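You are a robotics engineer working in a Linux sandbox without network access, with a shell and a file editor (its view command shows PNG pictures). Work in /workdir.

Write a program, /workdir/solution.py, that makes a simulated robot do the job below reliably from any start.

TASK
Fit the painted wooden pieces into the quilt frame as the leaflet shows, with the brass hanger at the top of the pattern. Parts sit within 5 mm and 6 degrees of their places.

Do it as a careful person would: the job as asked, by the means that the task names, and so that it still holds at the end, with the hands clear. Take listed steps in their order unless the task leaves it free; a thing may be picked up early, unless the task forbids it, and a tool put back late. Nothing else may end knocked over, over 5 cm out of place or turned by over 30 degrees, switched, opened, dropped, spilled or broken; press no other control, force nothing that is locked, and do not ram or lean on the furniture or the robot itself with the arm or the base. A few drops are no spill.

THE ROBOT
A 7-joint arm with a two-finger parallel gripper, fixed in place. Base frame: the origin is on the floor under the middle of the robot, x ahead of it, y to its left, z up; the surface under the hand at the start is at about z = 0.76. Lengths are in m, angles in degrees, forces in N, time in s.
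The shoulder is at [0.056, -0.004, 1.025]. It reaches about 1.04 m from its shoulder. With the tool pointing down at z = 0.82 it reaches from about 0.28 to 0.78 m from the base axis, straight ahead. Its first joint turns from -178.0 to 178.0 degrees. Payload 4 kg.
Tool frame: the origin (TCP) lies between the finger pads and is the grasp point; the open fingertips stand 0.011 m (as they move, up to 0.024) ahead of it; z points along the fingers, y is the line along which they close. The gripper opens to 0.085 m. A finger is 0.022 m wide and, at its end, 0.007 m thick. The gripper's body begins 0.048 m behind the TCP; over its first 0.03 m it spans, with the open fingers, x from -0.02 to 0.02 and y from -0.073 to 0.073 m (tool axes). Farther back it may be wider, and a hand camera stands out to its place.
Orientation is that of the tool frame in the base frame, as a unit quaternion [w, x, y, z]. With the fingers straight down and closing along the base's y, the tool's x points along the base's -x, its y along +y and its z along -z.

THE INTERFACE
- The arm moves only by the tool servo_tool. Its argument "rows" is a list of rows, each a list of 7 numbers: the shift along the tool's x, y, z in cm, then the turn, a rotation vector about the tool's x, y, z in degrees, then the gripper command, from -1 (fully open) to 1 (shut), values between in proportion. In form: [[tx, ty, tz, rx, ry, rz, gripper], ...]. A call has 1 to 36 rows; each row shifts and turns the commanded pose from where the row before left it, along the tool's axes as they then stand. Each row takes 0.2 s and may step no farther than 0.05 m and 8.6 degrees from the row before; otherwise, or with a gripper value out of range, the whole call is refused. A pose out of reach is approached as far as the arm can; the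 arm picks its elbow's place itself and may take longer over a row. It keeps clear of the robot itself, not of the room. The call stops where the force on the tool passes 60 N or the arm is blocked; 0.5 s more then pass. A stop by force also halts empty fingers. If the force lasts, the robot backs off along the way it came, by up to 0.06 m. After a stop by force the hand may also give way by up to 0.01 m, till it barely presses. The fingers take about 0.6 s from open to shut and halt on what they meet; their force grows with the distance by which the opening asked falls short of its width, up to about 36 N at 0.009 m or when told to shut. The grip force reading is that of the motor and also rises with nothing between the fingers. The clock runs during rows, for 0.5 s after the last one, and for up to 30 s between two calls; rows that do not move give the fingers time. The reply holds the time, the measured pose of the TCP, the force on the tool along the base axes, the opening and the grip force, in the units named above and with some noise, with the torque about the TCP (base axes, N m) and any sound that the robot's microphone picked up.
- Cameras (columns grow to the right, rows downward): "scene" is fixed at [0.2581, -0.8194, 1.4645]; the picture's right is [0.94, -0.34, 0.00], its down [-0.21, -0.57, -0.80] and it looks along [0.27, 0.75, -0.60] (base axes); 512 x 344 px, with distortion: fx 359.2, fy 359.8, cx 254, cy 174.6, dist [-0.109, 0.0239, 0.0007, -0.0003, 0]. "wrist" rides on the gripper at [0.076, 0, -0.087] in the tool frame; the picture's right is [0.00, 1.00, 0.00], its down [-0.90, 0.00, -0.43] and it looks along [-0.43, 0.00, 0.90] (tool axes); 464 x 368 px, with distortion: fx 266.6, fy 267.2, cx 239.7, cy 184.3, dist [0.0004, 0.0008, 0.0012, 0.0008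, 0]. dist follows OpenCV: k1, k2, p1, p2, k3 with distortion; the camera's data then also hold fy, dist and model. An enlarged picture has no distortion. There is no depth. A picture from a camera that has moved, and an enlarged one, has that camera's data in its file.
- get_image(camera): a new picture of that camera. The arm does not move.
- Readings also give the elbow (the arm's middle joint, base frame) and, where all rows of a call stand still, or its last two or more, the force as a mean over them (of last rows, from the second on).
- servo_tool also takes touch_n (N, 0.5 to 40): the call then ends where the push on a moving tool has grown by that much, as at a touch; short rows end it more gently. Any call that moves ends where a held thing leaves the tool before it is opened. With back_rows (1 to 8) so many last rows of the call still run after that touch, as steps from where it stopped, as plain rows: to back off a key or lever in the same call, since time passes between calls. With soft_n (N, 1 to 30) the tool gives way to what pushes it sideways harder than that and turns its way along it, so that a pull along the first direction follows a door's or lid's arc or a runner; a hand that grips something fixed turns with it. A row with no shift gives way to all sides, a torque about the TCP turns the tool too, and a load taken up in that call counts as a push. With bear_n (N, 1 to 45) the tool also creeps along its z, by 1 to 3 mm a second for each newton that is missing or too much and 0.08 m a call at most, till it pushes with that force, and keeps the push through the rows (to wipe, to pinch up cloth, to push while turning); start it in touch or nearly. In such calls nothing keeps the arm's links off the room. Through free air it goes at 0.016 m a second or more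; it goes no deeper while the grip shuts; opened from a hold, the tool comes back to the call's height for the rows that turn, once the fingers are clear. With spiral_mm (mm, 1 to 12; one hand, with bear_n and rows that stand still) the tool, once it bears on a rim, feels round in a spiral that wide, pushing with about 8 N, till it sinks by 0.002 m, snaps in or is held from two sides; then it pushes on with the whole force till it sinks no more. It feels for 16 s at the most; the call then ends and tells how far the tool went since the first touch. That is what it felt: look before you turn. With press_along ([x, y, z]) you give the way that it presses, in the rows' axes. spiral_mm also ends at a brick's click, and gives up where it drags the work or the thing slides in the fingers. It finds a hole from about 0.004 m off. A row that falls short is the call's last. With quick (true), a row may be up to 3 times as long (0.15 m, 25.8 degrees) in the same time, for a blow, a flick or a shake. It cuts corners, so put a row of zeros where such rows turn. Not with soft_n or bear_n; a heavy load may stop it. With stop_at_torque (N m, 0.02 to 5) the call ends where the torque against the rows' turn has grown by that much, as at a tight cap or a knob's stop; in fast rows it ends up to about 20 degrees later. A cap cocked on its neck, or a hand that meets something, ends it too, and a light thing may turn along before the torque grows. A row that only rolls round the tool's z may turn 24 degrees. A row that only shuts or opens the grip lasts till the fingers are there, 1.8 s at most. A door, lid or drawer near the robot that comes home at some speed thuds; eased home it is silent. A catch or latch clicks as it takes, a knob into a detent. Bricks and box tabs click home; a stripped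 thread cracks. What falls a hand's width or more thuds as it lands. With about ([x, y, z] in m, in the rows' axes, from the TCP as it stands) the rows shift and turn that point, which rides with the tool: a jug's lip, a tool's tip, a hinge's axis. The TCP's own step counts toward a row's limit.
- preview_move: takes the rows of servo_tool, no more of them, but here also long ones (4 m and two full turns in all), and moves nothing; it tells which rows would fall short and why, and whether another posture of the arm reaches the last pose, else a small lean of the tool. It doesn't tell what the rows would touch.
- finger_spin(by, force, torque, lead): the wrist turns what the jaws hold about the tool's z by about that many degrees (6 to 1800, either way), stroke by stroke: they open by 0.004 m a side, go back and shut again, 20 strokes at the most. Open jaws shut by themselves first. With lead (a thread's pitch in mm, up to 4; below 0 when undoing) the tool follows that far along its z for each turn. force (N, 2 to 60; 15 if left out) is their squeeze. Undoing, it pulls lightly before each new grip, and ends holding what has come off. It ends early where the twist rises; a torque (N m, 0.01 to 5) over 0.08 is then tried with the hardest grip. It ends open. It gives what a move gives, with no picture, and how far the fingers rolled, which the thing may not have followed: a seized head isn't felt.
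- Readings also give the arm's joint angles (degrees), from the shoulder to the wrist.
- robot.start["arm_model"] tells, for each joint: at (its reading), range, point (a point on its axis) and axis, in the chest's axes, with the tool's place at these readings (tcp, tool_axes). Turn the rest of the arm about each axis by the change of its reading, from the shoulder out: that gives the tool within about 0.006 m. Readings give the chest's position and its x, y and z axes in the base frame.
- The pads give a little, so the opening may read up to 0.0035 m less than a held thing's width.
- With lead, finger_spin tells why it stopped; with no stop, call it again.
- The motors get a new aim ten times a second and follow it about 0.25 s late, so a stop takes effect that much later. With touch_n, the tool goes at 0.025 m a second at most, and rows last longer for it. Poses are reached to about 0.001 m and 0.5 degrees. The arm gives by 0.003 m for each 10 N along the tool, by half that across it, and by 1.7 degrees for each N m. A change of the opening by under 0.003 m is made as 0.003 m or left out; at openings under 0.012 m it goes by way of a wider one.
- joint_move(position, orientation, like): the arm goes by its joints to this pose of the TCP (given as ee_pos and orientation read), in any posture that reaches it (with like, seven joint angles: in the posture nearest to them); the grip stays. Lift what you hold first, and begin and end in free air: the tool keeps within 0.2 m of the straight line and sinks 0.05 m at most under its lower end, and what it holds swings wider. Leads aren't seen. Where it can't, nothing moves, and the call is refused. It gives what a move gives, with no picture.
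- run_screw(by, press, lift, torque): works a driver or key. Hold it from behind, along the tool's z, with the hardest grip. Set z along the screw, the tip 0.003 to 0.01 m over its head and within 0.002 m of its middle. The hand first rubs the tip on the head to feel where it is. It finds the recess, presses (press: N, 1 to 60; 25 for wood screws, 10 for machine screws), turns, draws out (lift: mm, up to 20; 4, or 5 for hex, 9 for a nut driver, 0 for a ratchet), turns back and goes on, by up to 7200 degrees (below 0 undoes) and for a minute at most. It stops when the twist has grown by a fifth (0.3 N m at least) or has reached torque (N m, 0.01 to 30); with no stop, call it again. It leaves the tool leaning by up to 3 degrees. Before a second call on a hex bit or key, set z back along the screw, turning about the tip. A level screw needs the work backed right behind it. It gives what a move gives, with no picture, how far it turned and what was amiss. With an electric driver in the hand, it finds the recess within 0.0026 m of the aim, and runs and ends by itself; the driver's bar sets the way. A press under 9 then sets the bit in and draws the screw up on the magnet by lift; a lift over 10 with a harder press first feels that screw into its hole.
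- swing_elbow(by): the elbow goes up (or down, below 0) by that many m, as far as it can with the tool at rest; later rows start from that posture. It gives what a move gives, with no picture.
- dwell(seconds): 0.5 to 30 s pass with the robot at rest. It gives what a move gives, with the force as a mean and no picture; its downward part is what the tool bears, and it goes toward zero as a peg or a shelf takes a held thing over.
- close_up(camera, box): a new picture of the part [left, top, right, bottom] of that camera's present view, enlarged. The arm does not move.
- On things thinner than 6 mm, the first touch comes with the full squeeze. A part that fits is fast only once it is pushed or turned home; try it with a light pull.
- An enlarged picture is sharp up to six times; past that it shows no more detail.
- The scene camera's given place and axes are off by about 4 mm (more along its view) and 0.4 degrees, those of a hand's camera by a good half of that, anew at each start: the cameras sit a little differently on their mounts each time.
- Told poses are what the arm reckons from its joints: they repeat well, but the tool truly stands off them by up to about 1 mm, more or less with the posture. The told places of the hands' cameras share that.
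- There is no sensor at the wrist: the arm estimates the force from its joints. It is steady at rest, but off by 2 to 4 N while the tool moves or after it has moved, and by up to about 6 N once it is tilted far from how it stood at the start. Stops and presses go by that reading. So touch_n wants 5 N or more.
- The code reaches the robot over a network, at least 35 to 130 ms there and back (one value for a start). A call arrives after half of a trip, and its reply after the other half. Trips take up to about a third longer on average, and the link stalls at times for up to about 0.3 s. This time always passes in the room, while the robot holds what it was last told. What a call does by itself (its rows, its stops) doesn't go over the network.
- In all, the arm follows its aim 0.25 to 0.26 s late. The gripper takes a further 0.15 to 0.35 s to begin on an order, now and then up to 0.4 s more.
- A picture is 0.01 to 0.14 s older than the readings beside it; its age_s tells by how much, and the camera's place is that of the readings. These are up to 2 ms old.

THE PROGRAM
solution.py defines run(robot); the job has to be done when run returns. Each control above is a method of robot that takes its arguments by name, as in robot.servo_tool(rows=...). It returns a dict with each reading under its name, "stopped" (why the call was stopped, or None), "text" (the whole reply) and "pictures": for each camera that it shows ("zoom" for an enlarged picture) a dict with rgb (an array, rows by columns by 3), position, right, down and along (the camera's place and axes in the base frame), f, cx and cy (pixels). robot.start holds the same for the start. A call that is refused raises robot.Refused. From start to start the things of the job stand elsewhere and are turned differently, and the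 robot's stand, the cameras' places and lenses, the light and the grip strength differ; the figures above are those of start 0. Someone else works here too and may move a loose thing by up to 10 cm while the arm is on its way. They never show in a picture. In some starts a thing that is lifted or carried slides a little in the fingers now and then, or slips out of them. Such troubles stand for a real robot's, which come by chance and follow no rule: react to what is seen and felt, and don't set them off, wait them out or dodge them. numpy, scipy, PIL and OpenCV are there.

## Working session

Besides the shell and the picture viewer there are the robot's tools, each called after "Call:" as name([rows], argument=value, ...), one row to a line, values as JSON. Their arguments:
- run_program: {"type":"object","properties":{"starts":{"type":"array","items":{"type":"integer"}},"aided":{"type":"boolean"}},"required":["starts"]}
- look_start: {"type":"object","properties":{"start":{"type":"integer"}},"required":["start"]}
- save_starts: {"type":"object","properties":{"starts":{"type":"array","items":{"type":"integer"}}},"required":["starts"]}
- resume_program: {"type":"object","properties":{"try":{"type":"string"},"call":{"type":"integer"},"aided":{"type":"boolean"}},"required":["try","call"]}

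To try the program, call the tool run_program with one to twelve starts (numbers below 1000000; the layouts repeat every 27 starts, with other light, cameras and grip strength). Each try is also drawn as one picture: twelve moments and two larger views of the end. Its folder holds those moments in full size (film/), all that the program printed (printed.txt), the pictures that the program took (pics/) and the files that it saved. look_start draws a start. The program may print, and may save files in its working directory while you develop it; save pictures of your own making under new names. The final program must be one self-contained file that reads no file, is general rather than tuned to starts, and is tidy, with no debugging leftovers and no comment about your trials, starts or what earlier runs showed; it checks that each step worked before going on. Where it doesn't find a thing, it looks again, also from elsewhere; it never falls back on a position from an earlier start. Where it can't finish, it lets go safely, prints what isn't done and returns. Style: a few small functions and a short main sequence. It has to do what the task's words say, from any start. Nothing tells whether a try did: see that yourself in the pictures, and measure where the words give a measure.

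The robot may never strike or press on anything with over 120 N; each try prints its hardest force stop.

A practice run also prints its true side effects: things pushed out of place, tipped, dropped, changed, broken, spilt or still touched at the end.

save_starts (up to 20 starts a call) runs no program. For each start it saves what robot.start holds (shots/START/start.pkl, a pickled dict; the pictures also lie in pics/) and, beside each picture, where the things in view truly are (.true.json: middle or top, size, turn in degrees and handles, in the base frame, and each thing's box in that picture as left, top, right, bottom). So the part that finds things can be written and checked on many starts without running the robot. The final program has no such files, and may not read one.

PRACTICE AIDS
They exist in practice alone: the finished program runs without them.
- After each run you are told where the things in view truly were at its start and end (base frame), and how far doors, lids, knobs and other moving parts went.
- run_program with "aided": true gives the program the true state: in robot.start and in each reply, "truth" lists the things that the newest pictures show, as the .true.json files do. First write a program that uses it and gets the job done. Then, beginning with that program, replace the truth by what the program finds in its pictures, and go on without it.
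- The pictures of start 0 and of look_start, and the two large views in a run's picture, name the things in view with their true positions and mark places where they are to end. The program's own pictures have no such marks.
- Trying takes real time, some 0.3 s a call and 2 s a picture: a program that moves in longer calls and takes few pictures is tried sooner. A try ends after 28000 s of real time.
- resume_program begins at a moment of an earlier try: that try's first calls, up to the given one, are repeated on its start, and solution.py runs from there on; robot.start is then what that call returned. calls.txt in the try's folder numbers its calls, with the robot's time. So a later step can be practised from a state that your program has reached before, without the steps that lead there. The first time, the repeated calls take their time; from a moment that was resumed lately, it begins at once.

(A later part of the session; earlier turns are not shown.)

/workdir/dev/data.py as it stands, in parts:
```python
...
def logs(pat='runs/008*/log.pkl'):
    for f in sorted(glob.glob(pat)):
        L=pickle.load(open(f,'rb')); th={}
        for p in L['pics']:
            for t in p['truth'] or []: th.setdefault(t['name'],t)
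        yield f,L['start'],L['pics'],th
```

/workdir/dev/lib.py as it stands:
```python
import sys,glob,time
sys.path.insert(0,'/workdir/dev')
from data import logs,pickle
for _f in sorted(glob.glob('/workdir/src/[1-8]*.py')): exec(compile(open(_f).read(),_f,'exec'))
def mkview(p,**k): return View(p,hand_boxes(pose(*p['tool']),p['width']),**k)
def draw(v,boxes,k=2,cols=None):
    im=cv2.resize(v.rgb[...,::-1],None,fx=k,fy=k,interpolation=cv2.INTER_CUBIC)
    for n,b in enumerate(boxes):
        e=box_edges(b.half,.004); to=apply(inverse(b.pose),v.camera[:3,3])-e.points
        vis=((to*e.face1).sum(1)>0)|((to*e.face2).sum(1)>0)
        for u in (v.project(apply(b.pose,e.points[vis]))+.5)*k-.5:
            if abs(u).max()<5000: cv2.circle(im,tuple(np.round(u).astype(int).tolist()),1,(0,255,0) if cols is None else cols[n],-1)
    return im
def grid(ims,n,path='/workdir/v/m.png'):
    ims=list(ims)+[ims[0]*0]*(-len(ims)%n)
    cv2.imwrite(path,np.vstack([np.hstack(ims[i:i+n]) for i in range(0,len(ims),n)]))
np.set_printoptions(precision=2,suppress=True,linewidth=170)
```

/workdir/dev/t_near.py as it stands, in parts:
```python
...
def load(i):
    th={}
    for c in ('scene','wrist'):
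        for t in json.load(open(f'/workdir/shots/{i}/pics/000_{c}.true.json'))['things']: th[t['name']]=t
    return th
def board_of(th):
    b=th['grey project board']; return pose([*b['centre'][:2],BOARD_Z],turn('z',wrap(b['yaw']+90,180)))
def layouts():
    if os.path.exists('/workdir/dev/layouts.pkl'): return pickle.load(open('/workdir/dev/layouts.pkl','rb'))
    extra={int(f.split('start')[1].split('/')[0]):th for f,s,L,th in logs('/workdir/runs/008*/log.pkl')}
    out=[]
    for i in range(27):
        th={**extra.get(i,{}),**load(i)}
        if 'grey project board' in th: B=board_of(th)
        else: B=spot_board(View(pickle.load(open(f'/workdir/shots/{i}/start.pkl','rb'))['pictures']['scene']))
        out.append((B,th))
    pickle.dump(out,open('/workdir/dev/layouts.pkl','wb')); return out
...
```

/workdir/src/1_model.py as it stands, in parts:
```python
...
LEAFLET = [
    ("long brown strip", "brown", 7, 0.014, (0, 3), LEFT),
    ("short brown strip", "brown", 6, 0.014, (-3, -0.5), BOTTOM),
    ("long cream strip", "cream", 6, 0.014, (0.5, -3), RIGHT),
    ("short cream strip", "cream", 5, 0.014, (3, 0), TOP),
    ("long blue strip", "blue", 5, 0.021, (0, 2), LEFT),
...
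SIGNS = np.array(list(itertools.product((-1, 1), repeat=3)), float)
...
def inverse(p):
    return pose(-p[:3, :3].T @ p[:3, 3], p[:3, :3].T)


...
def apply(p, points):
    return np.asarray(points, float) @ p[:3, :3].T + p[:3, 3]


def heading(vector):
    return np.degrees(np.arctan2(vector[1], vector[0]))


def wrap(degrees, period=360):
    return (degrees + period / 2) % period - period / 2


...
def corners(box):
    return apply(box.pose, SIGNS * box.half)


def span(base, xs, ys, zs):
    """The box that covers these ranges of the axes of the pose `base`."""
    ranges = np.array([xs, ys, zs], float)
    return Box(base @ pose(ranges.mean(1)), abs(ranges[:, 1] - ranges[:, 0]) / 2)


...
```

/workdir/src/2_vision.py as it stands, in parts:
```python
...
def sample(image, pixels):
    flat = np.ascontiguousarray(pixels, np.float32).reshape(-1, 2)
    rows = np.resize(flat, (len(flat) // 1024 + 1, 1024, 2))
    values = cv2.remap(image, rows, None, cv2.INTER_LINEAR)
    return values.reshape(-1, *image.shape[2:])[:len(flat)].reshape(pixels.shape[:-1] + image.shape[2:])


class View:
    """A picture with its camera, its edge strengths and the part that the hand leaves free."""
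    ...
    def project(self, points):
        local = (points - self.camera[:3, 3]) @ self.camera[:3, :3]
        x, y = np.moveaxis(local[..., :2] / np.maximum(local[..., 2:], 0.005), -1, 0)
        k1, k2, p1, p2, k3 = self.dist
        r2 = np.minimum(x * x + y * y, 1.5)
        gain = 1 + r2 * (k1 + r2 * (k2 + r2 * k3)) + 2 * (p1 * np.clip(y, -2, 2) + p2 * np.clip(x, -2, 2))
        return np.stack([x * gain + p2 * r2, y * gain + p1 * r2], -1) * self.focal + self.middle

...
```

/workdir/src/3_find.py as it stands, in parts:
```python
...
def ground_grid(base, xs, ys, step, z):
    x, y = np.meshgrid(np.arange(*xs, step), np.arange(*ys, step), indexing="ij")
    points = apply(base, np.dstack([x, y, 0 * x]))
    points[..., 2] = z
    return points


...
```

View /workdir/v/m.png

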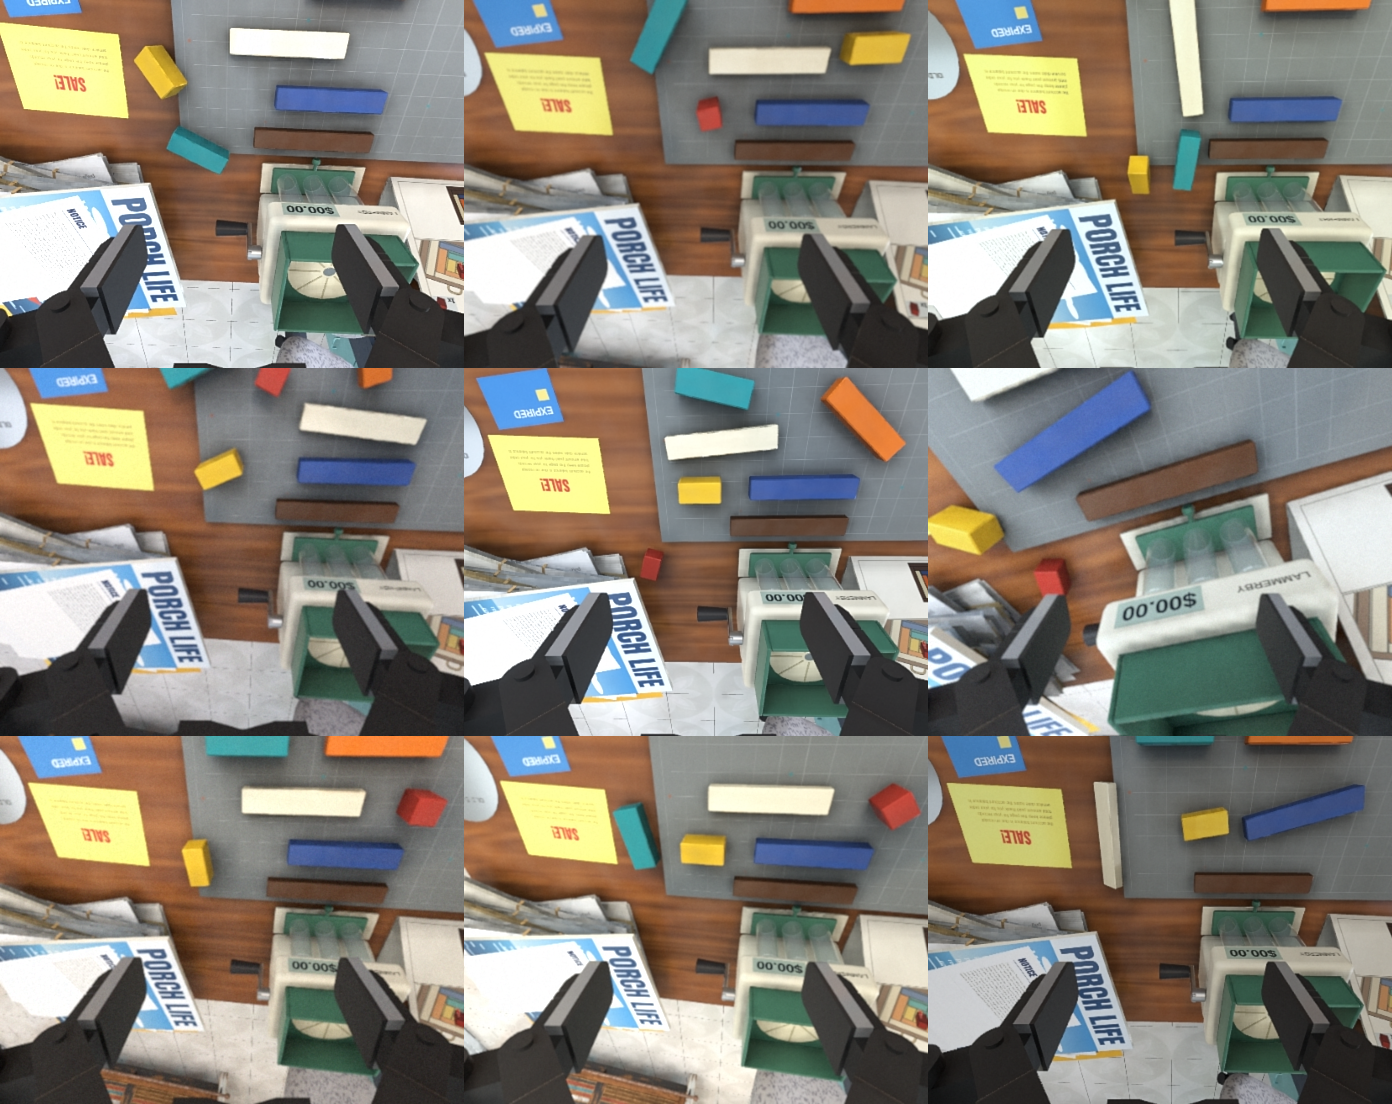

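```bash
cd /workdir/dev && cat > t_obst.py <<'E'
from t_near import *
LAY=layouts()
def wire(v,boxes,k=2,box=None):
    im=cv2.resize(v.rgb[...,::-1],None,fx=k,fy=k,interpolation=cv2.INTER_CUBIC)
    cols=[(0,255,0),(255,0,255),(255,255,0),(0,0,255),(0,255,255),(255,0,0)]
    for n,b in enumerate(boxes):
        c=corners(b)
        for i in range(8):
            for j in range(i):
                if abs(SIGNS[i]-SIGNS[j]).sum()==2:
                    P=np.linspace(c[i],c[j],12)
                    if (((P-v.camera[:3,3])@v.camera[:3,2])<.03).any(): continue
                    cv2.polylines(im,[((v.project(P)+.5)*k-.5).round().astype(np.int32)],False,cols[n%6],1,cv2.LINE_AA)
    return im
def ortho(v,B,xs,ys,z,step=.0007):
    return sample(v.rgb,v.project(ground_grid(B,xs,ys,step,z)))[::-1,::-1,::-1].copy()
if __name__=='__main__':
    for i,(B,th) in enumerate(LAY):
        if 'grey project board' in th and ('leaflet' in th or 'coin sorter' in th):
            print(i,[(n,(apply(inverse(B),th[n]['centre'])*1e3).round().astype(int).tolist(),th[n].get('size'),round(wrap(th[n].get('yaw',0)-heading(B[:,0]),180))) for n in ('leaflet',) if n in th])
    B,th=LAY[1]
    for n in th:
        if 'strip' not in n: print(n,{k:(v if k!='centre' else (apply(inverse(B),v)*1e3).round().tolist()) for k,v in th[n].items() if k not in('box','name')})
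    ims=[]
    for f,s,L,th in list(logs('/workdir/runs/008*/log.pkl')):
        B=board_of(th); c=apply(B,[.2,.33,.05])
        best=min(L,key=lambda q:np.linalg.norm(View(q).project(c)-[240,130]))
        ims.append(best['rgb'][...,::-1])
    grid(ims,3)
E
python3 t_obst.py
```

```text
1 [('leaflet', [280, 129, 121], [0.42, 0.193, 0.265], 89)]
3 [('leaflet', [258, 107, 121], [0.42, 0.193, 0.265], -90)]
8 [('leaflet', [281, 126, 121], [0.42, 0.193, 0.265], 88)]
10 [('leaflet', [286, 121, 121], [0.42, 0.193, 0.265], 87)]
11 [('leaflet', [279, 116, 121], [0.42, 0.193, 0.265], 87)]
15 [('leaflet', [284, 105, 121], [0.42, 0.193, 0.265], -90)]
19 []
20 [('leaflet', [277, 107, 121], [0.42, 0.193, 0.265], -90)]
21 [('leaflet', [278, 116, 121], [0.42, 0.193, 0.265], 89)]
23 [('leaflet', [268, 114, 121], [0.42, 0.193, 0.265], -87)]
26 [('leaflet', [269, 115, 121], [0.42, 0.193, 0.265], 89)]
red center block {'centre': [-98.0, -380.0, 20.0], 'size': [0.026, 0.026, 0.04], 'yaw': 142.0, 'tilt': 0, 'foot_top_z': [0.772, 0.812]}
quilt frame {'centre': [9.0, 170.0, 11.0], 'size': [0.222, 0.256, 0.023], 'yaw': -90.0, 'tilt': 0, 'foot_top_z': [0.772, 0.795]}
folded booklet {'centre': [-45.0, 635.0, -11.0], 'size': [0.105, 0.14, 0.003], 'yaw': 5.0, 'tilt': 0, 'foot_top_z': [0.76, 0.763]}
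leaflet {'centre': [280.0, 129.0, 121.0], 'size': [0.42, 0.193, 0.265], 'yaw': -91.0, 'tilt': 0, 'foot_top_z': [0.76, 1.025]}
booklet stapler {'centre': [240.0, 535.0, 19.0], 'size': [0.17, 0.23, 0.062], 'yaw': -90.0, 'tilt': 0, 'foot_top_z': [0.76, 0.822]}
grey project board {'centre': [0.0, 0.0, -6.0], 'size': [0.77, 0.3, 0.012], 'yaw': -90.0, 'tilt': 0, 'foot_top_z': [0.76, 0.772]}
coin sorter crank {'centre': [245.0, -302.0, 61.0], 'handles': [[0.867, -0.142, 0.82]], 'moves': 'turns', 'axis': [0.0, 1.0, 0.0], 'pivot': [0.867, -0.1, 0.865], 'now': -0.0, 'shut_open': [0.0, 360.0]}
coin tube rack {'centre': [190.0, -195.0, 32.0], 'handles': [[0.777, -0.024, 0.774]], 'moves': 'slides', 'axis': [-1.0, 0.0, 0.0], 'now': -0.0, 'shut_open': [0.0, 0.04]}
coin sorter {'centre': [235.0, -195.0, 78.0], 'size': [0.15, 0.14, 0.18], 'yaw': -90.0, 'tilt': 0, 'foot_top_z': [0.76, 0.94]}
expired member card {'centre': [-35.0, -535.0, -12.0], 'size': [0.085, 0.054, 0.001], 'yaw': -85.0, 'tilt': 0, 'foot_top_z': [0.76, 0.761]}
blunt pencil {'centre': [-130.0, -596.0, -8.0], 'size': [0.178, 0.007, 0.007], 'yaw': -91.0, 'tilt': 0, 'foot_top_z': [0.76, 0.767]}
junk postcard {'centre': [55.0, -525.0, -11.0], 'size': [0.14, 0.1, 0.001], 'yaw': -93.0, 'tilt': 0, 'foot_top_z': [0.76, 0.761]}
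magazine {'centre': [267.0, -520.0, 98.0], 'size': [0.205, 0.27, 0.007], 'yaw': 8.0, 'tilt': 0, 'foot_top_z': [0.866, 0.873]}
```

View /workdir/v/m.png

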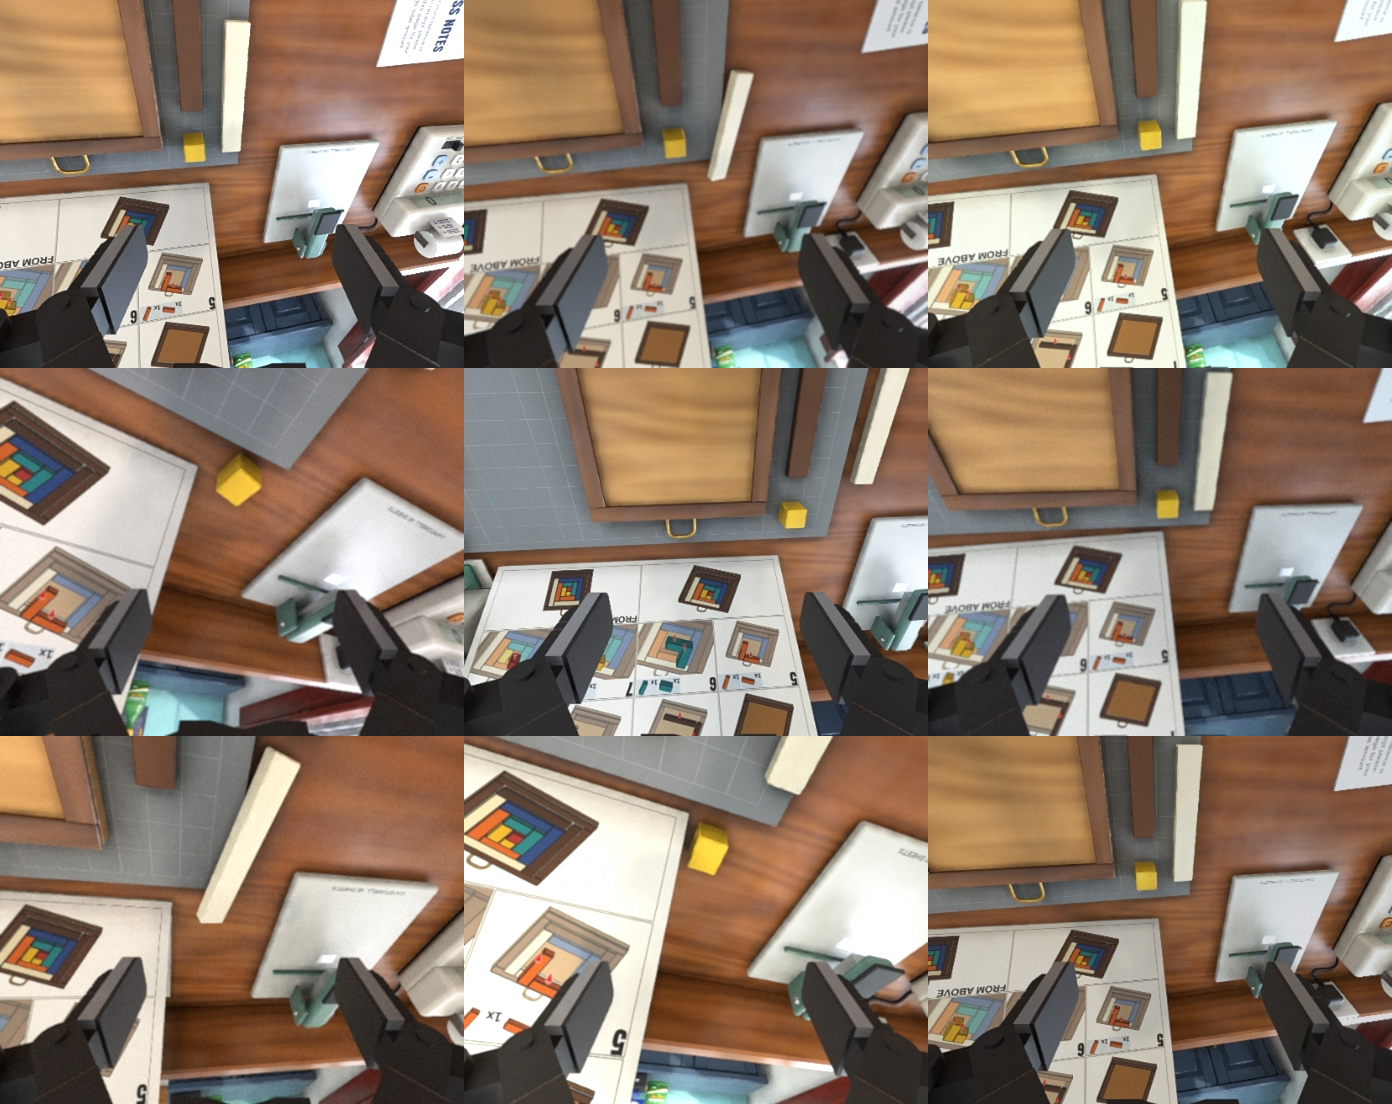

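```bash
cd /workdir/dev && cat > t_obst2.py <<'E'
from t_obst import *
KO=[((0.150,0.215),(-0.272,-0.118),(-0.012,0.008)),((0.175,0.215),(-0.255,-0.135),(-0.012,0.085)),((0.200,0.310),(-0.272,-0.118),(-0.012,0.170)),((0.22,0.27),(-0.335,-0.27),(0.035,0.105)),
    ((0.16,0.39),(-0.68,-0.41),(-0.012,0.103)),((0.125,0.355),(0.45,0.62),(-0.012,0.005)),((0.27,0.36),(0.47,0.58),(-0.012,0.05))]
ims=[]
D={int(f.split('start')[1].split('/')[0]):(s,L,th) for f,s,L,th in logs('/workdir/runs/008*/log.pkl')}
def crop(v,B,c,k,w=330,h=260):
    im=wire(v,[span(B,*r) for r in KO],k); u=(v.project(apply(B,c))*k).astype(int)
    im=cv2.copyMakeBorder(im,h,h,w,w,cv2.BORDER_CONSTANT); return im[u[1]:u[1]+2*h,u[0]:u[0]+2*w]
for i in (1,23):
    s,L,th=D[i]; B=board_of(th)
    ims.append(crop(View(s['pictures']['scene']),B,[.22,-.3,.05],4))
for i,c in ((1,[.2,-.3,0]),(23,[.2,-.3,0]),(20,[.2,-.3,0]),(3,[.2,.45,0])):
    s,L,th=D[i]; B=board_of(th); cc=np.array(th['coin sorter']['centre']) if c[1]<0 else apply(B,[.2,.33,.05])
    best=min(L,key=lambda q:np.linalg.norm(View(q).project(cc)-[240,160]))
    ims.append(crop(View(best),B,c,2))
grid(ims,2)
E
python3 t_obst2.py
```

```text
(no output)
```

View /workdir/v/m.png

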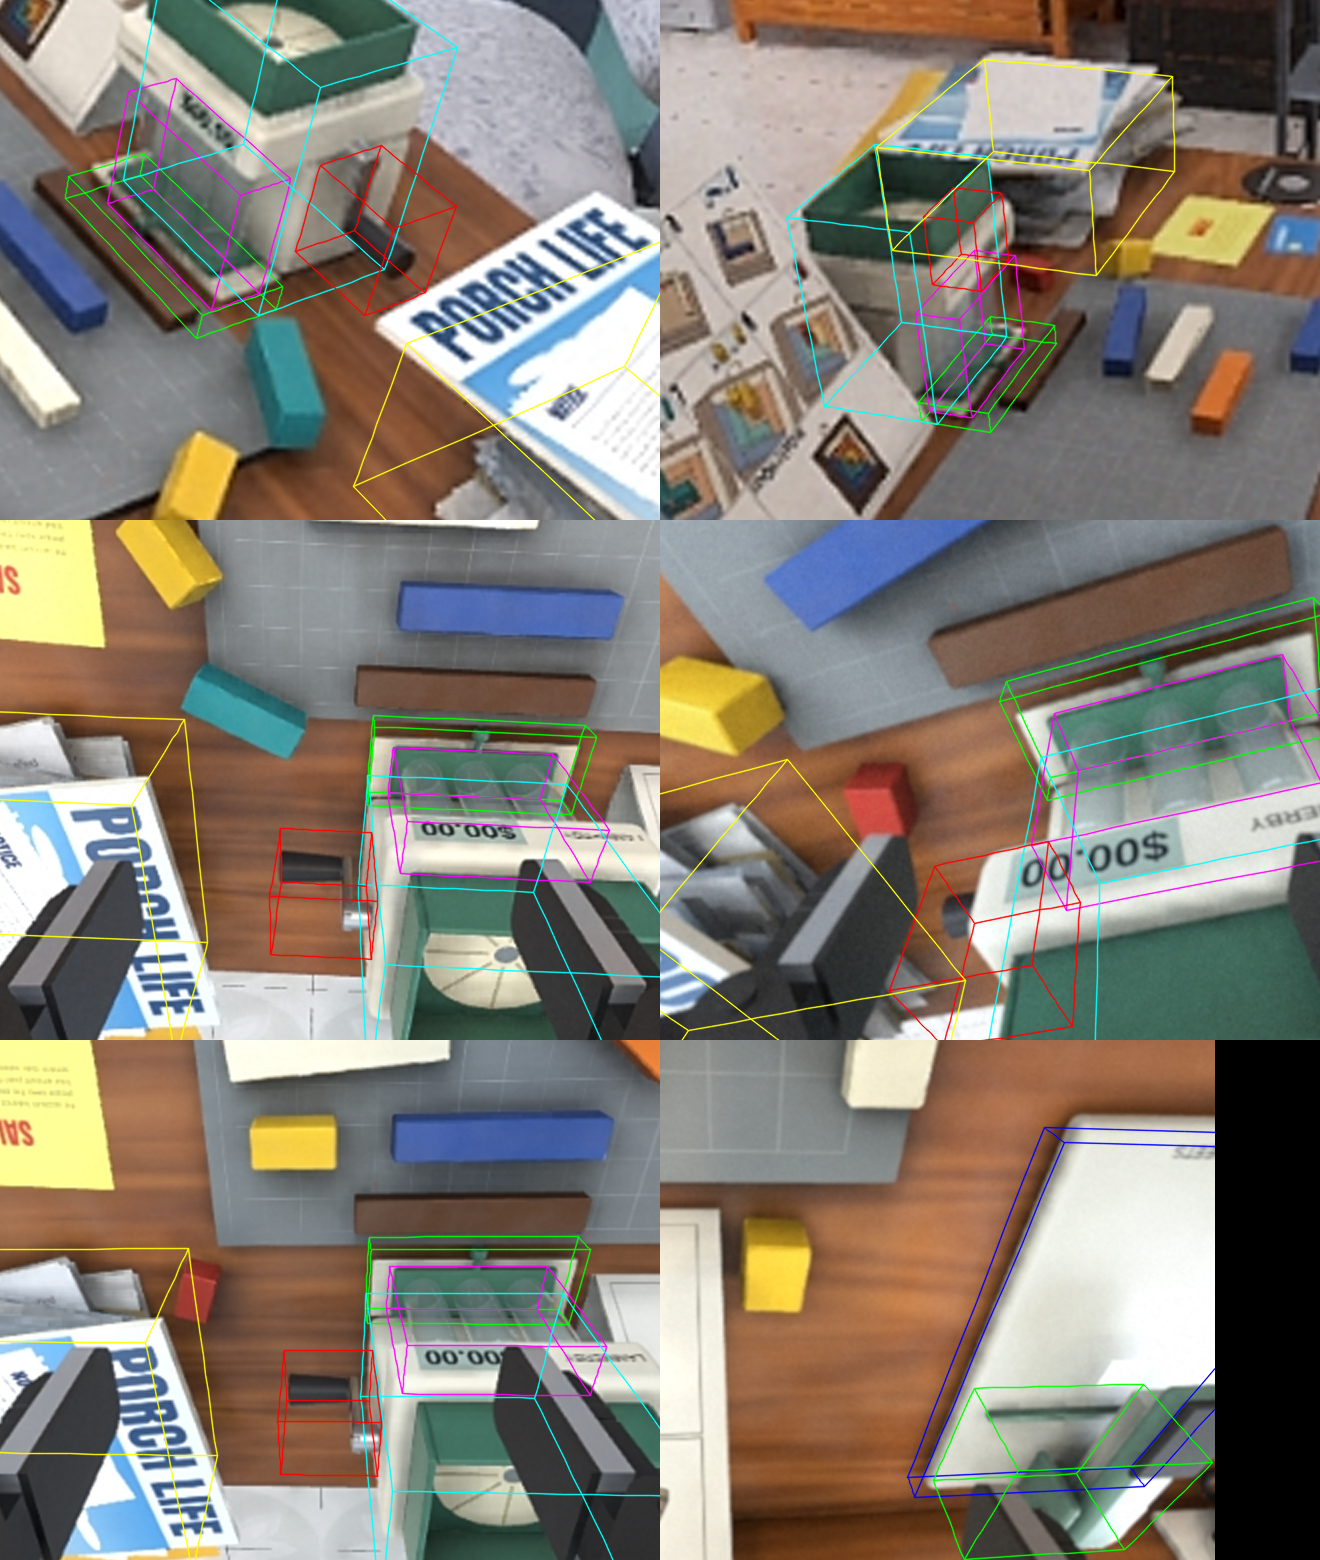

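```bash
cd /workdir
python3 - <<'E'
import pickle,numpy as np
for i in (0,9,5,1000):
    s=pickle.load(open(f'shots/{i}/start.pkl','rb'))
    if i==0:
        print([k for k in s]); 
        import pprint; pprint.pprint(s['arm_model'],width=200,compact=True)
    print(s['chest position'],s['chest axes'],s['arm_model']['joints'][1]['point'] if 'joints' in s['arm_model'] else '',s['joint angles'])
import sys; sys.path.insert(0,'dev')
from t_near import *
print([round(max(np.hypot(*(apply(B,[-.009+a,.17+b,0])[:2]-[.06,0])) for a,b in ((.078,0),(0,.078))),3) for B,th in layouts()])
P=np.array([apply(inverse(B),th[n]['centre']) for B,th in layouts() for n,*_ in LEAFLET]); print(P.min(0),P.max(0))
E
```

```text
['stopped', 'text', 'time_s', 'ee_pos', 'orientation', 'force', 'torque', 'gripper_width', 'gripper_force', 'joint angles', 'elbow', 'chest position', 'chest axes', 'pictures', 'arm_model']
{'at': [-47.84, 26.71, -84.54, 83.61, 26.56, 93.2, 145.53],
 'axis': [[0.0, 0.0, 1.0], [0.7412, 0.6712, 0.0], [-0.3017, 0.3332, -0.8933], [-0.5263, 0.7231, 0.4474], [-0.8236, -0.5643, -0.0569], [-0.5653, 0.8249, 0.0011], [-0.0002, -0.0015, 1.0]],
 'point': [[0.06, 0.0, -0.1284], [0.056, -0.0036, 0.0], [0.1148, -0.078, 0.1879], [0.1749, -0.1435, 0.3787], [0.3432, -0.0212, 0.3934], [0.4303, 0.0387, 0.3994], [0.4303, 0.0391, 0.232]],
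 'range': [[-175.0, 175.0], [-126.0, 126.0], [-175.0, 175.0], [2.0, 145.0], [-175.0, 175.0], [-117.0, 117.0], [-175.0, 175.0]],
 'slides': [False, False, False, False, False, False, False],
 'tcp': [0.4303, 0.0393, 0.0899],
 'tool_axes': [[-1.0, 0.0008, -0.0002], [0.0008, 1.0, 0.0015], [0.0002, 0.0015, -1.0]]}
[0.0, -0.0001, 1.0247] [[1.0, 0.0, 0.0], [0.0, 1.0, 0.0], [0.0, 0.0, 1.0]]  [-47.8, 26.7, -84.5, 83.6, 26.6, 93.2, 145.5]
[-0.0001, 0.0002, 1.0248] [[1.0, -0.0001, 0.0], [0.0001, 1.0, 0.0], [0.0, 0.0, 1.0]]  [123.3, -43.7, 81.1, 91.8, 43.3, 94.8, 138.9]
[-0.0001, 0.0001, 1.0249] [[1.0, -0.0001, 0.0], [0.0001, 1.0, 0.0], [0.0, 0.0, 1.0]]  [-1.3, 13.6, 34.9, 83.6, -7.8, 85.0, -143.9]
[-0.0001, 0.0, 1.0249] [[1.0, 0.0, 0.0], [0.0, 1.0, 0.0], [0.0, 0.0, 1.0]]  [1.4, 24.3, 42.5, 79.3, -16.3, 82.6, -139.4]
[np.float64(0.645), np.float64(0.717), np.float64(0.688), np.float64(0.661), np.float64(0.684), np.float64(0.679), np.float64(0.656), np.float64(0.655), np.float64(0.68), np.float64(0.655), np.float64(0.727), np.float64(0.702), np.float64(0.68), np.float64(0.674), np.float64(0.682), np.float64(0.66), np.float64(0.67), np.float64(0.654), np.float64(0.678), np.float64(0.669), np.float64(0.654), np.float64(0.65), np.float64(0.668), np.float64(0.662), np.float64(0.702), np.float64(0.699), np.float64(0.686)]
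[-0.2  -0.43 -0.01] [0.2  0.45 0.02]
```

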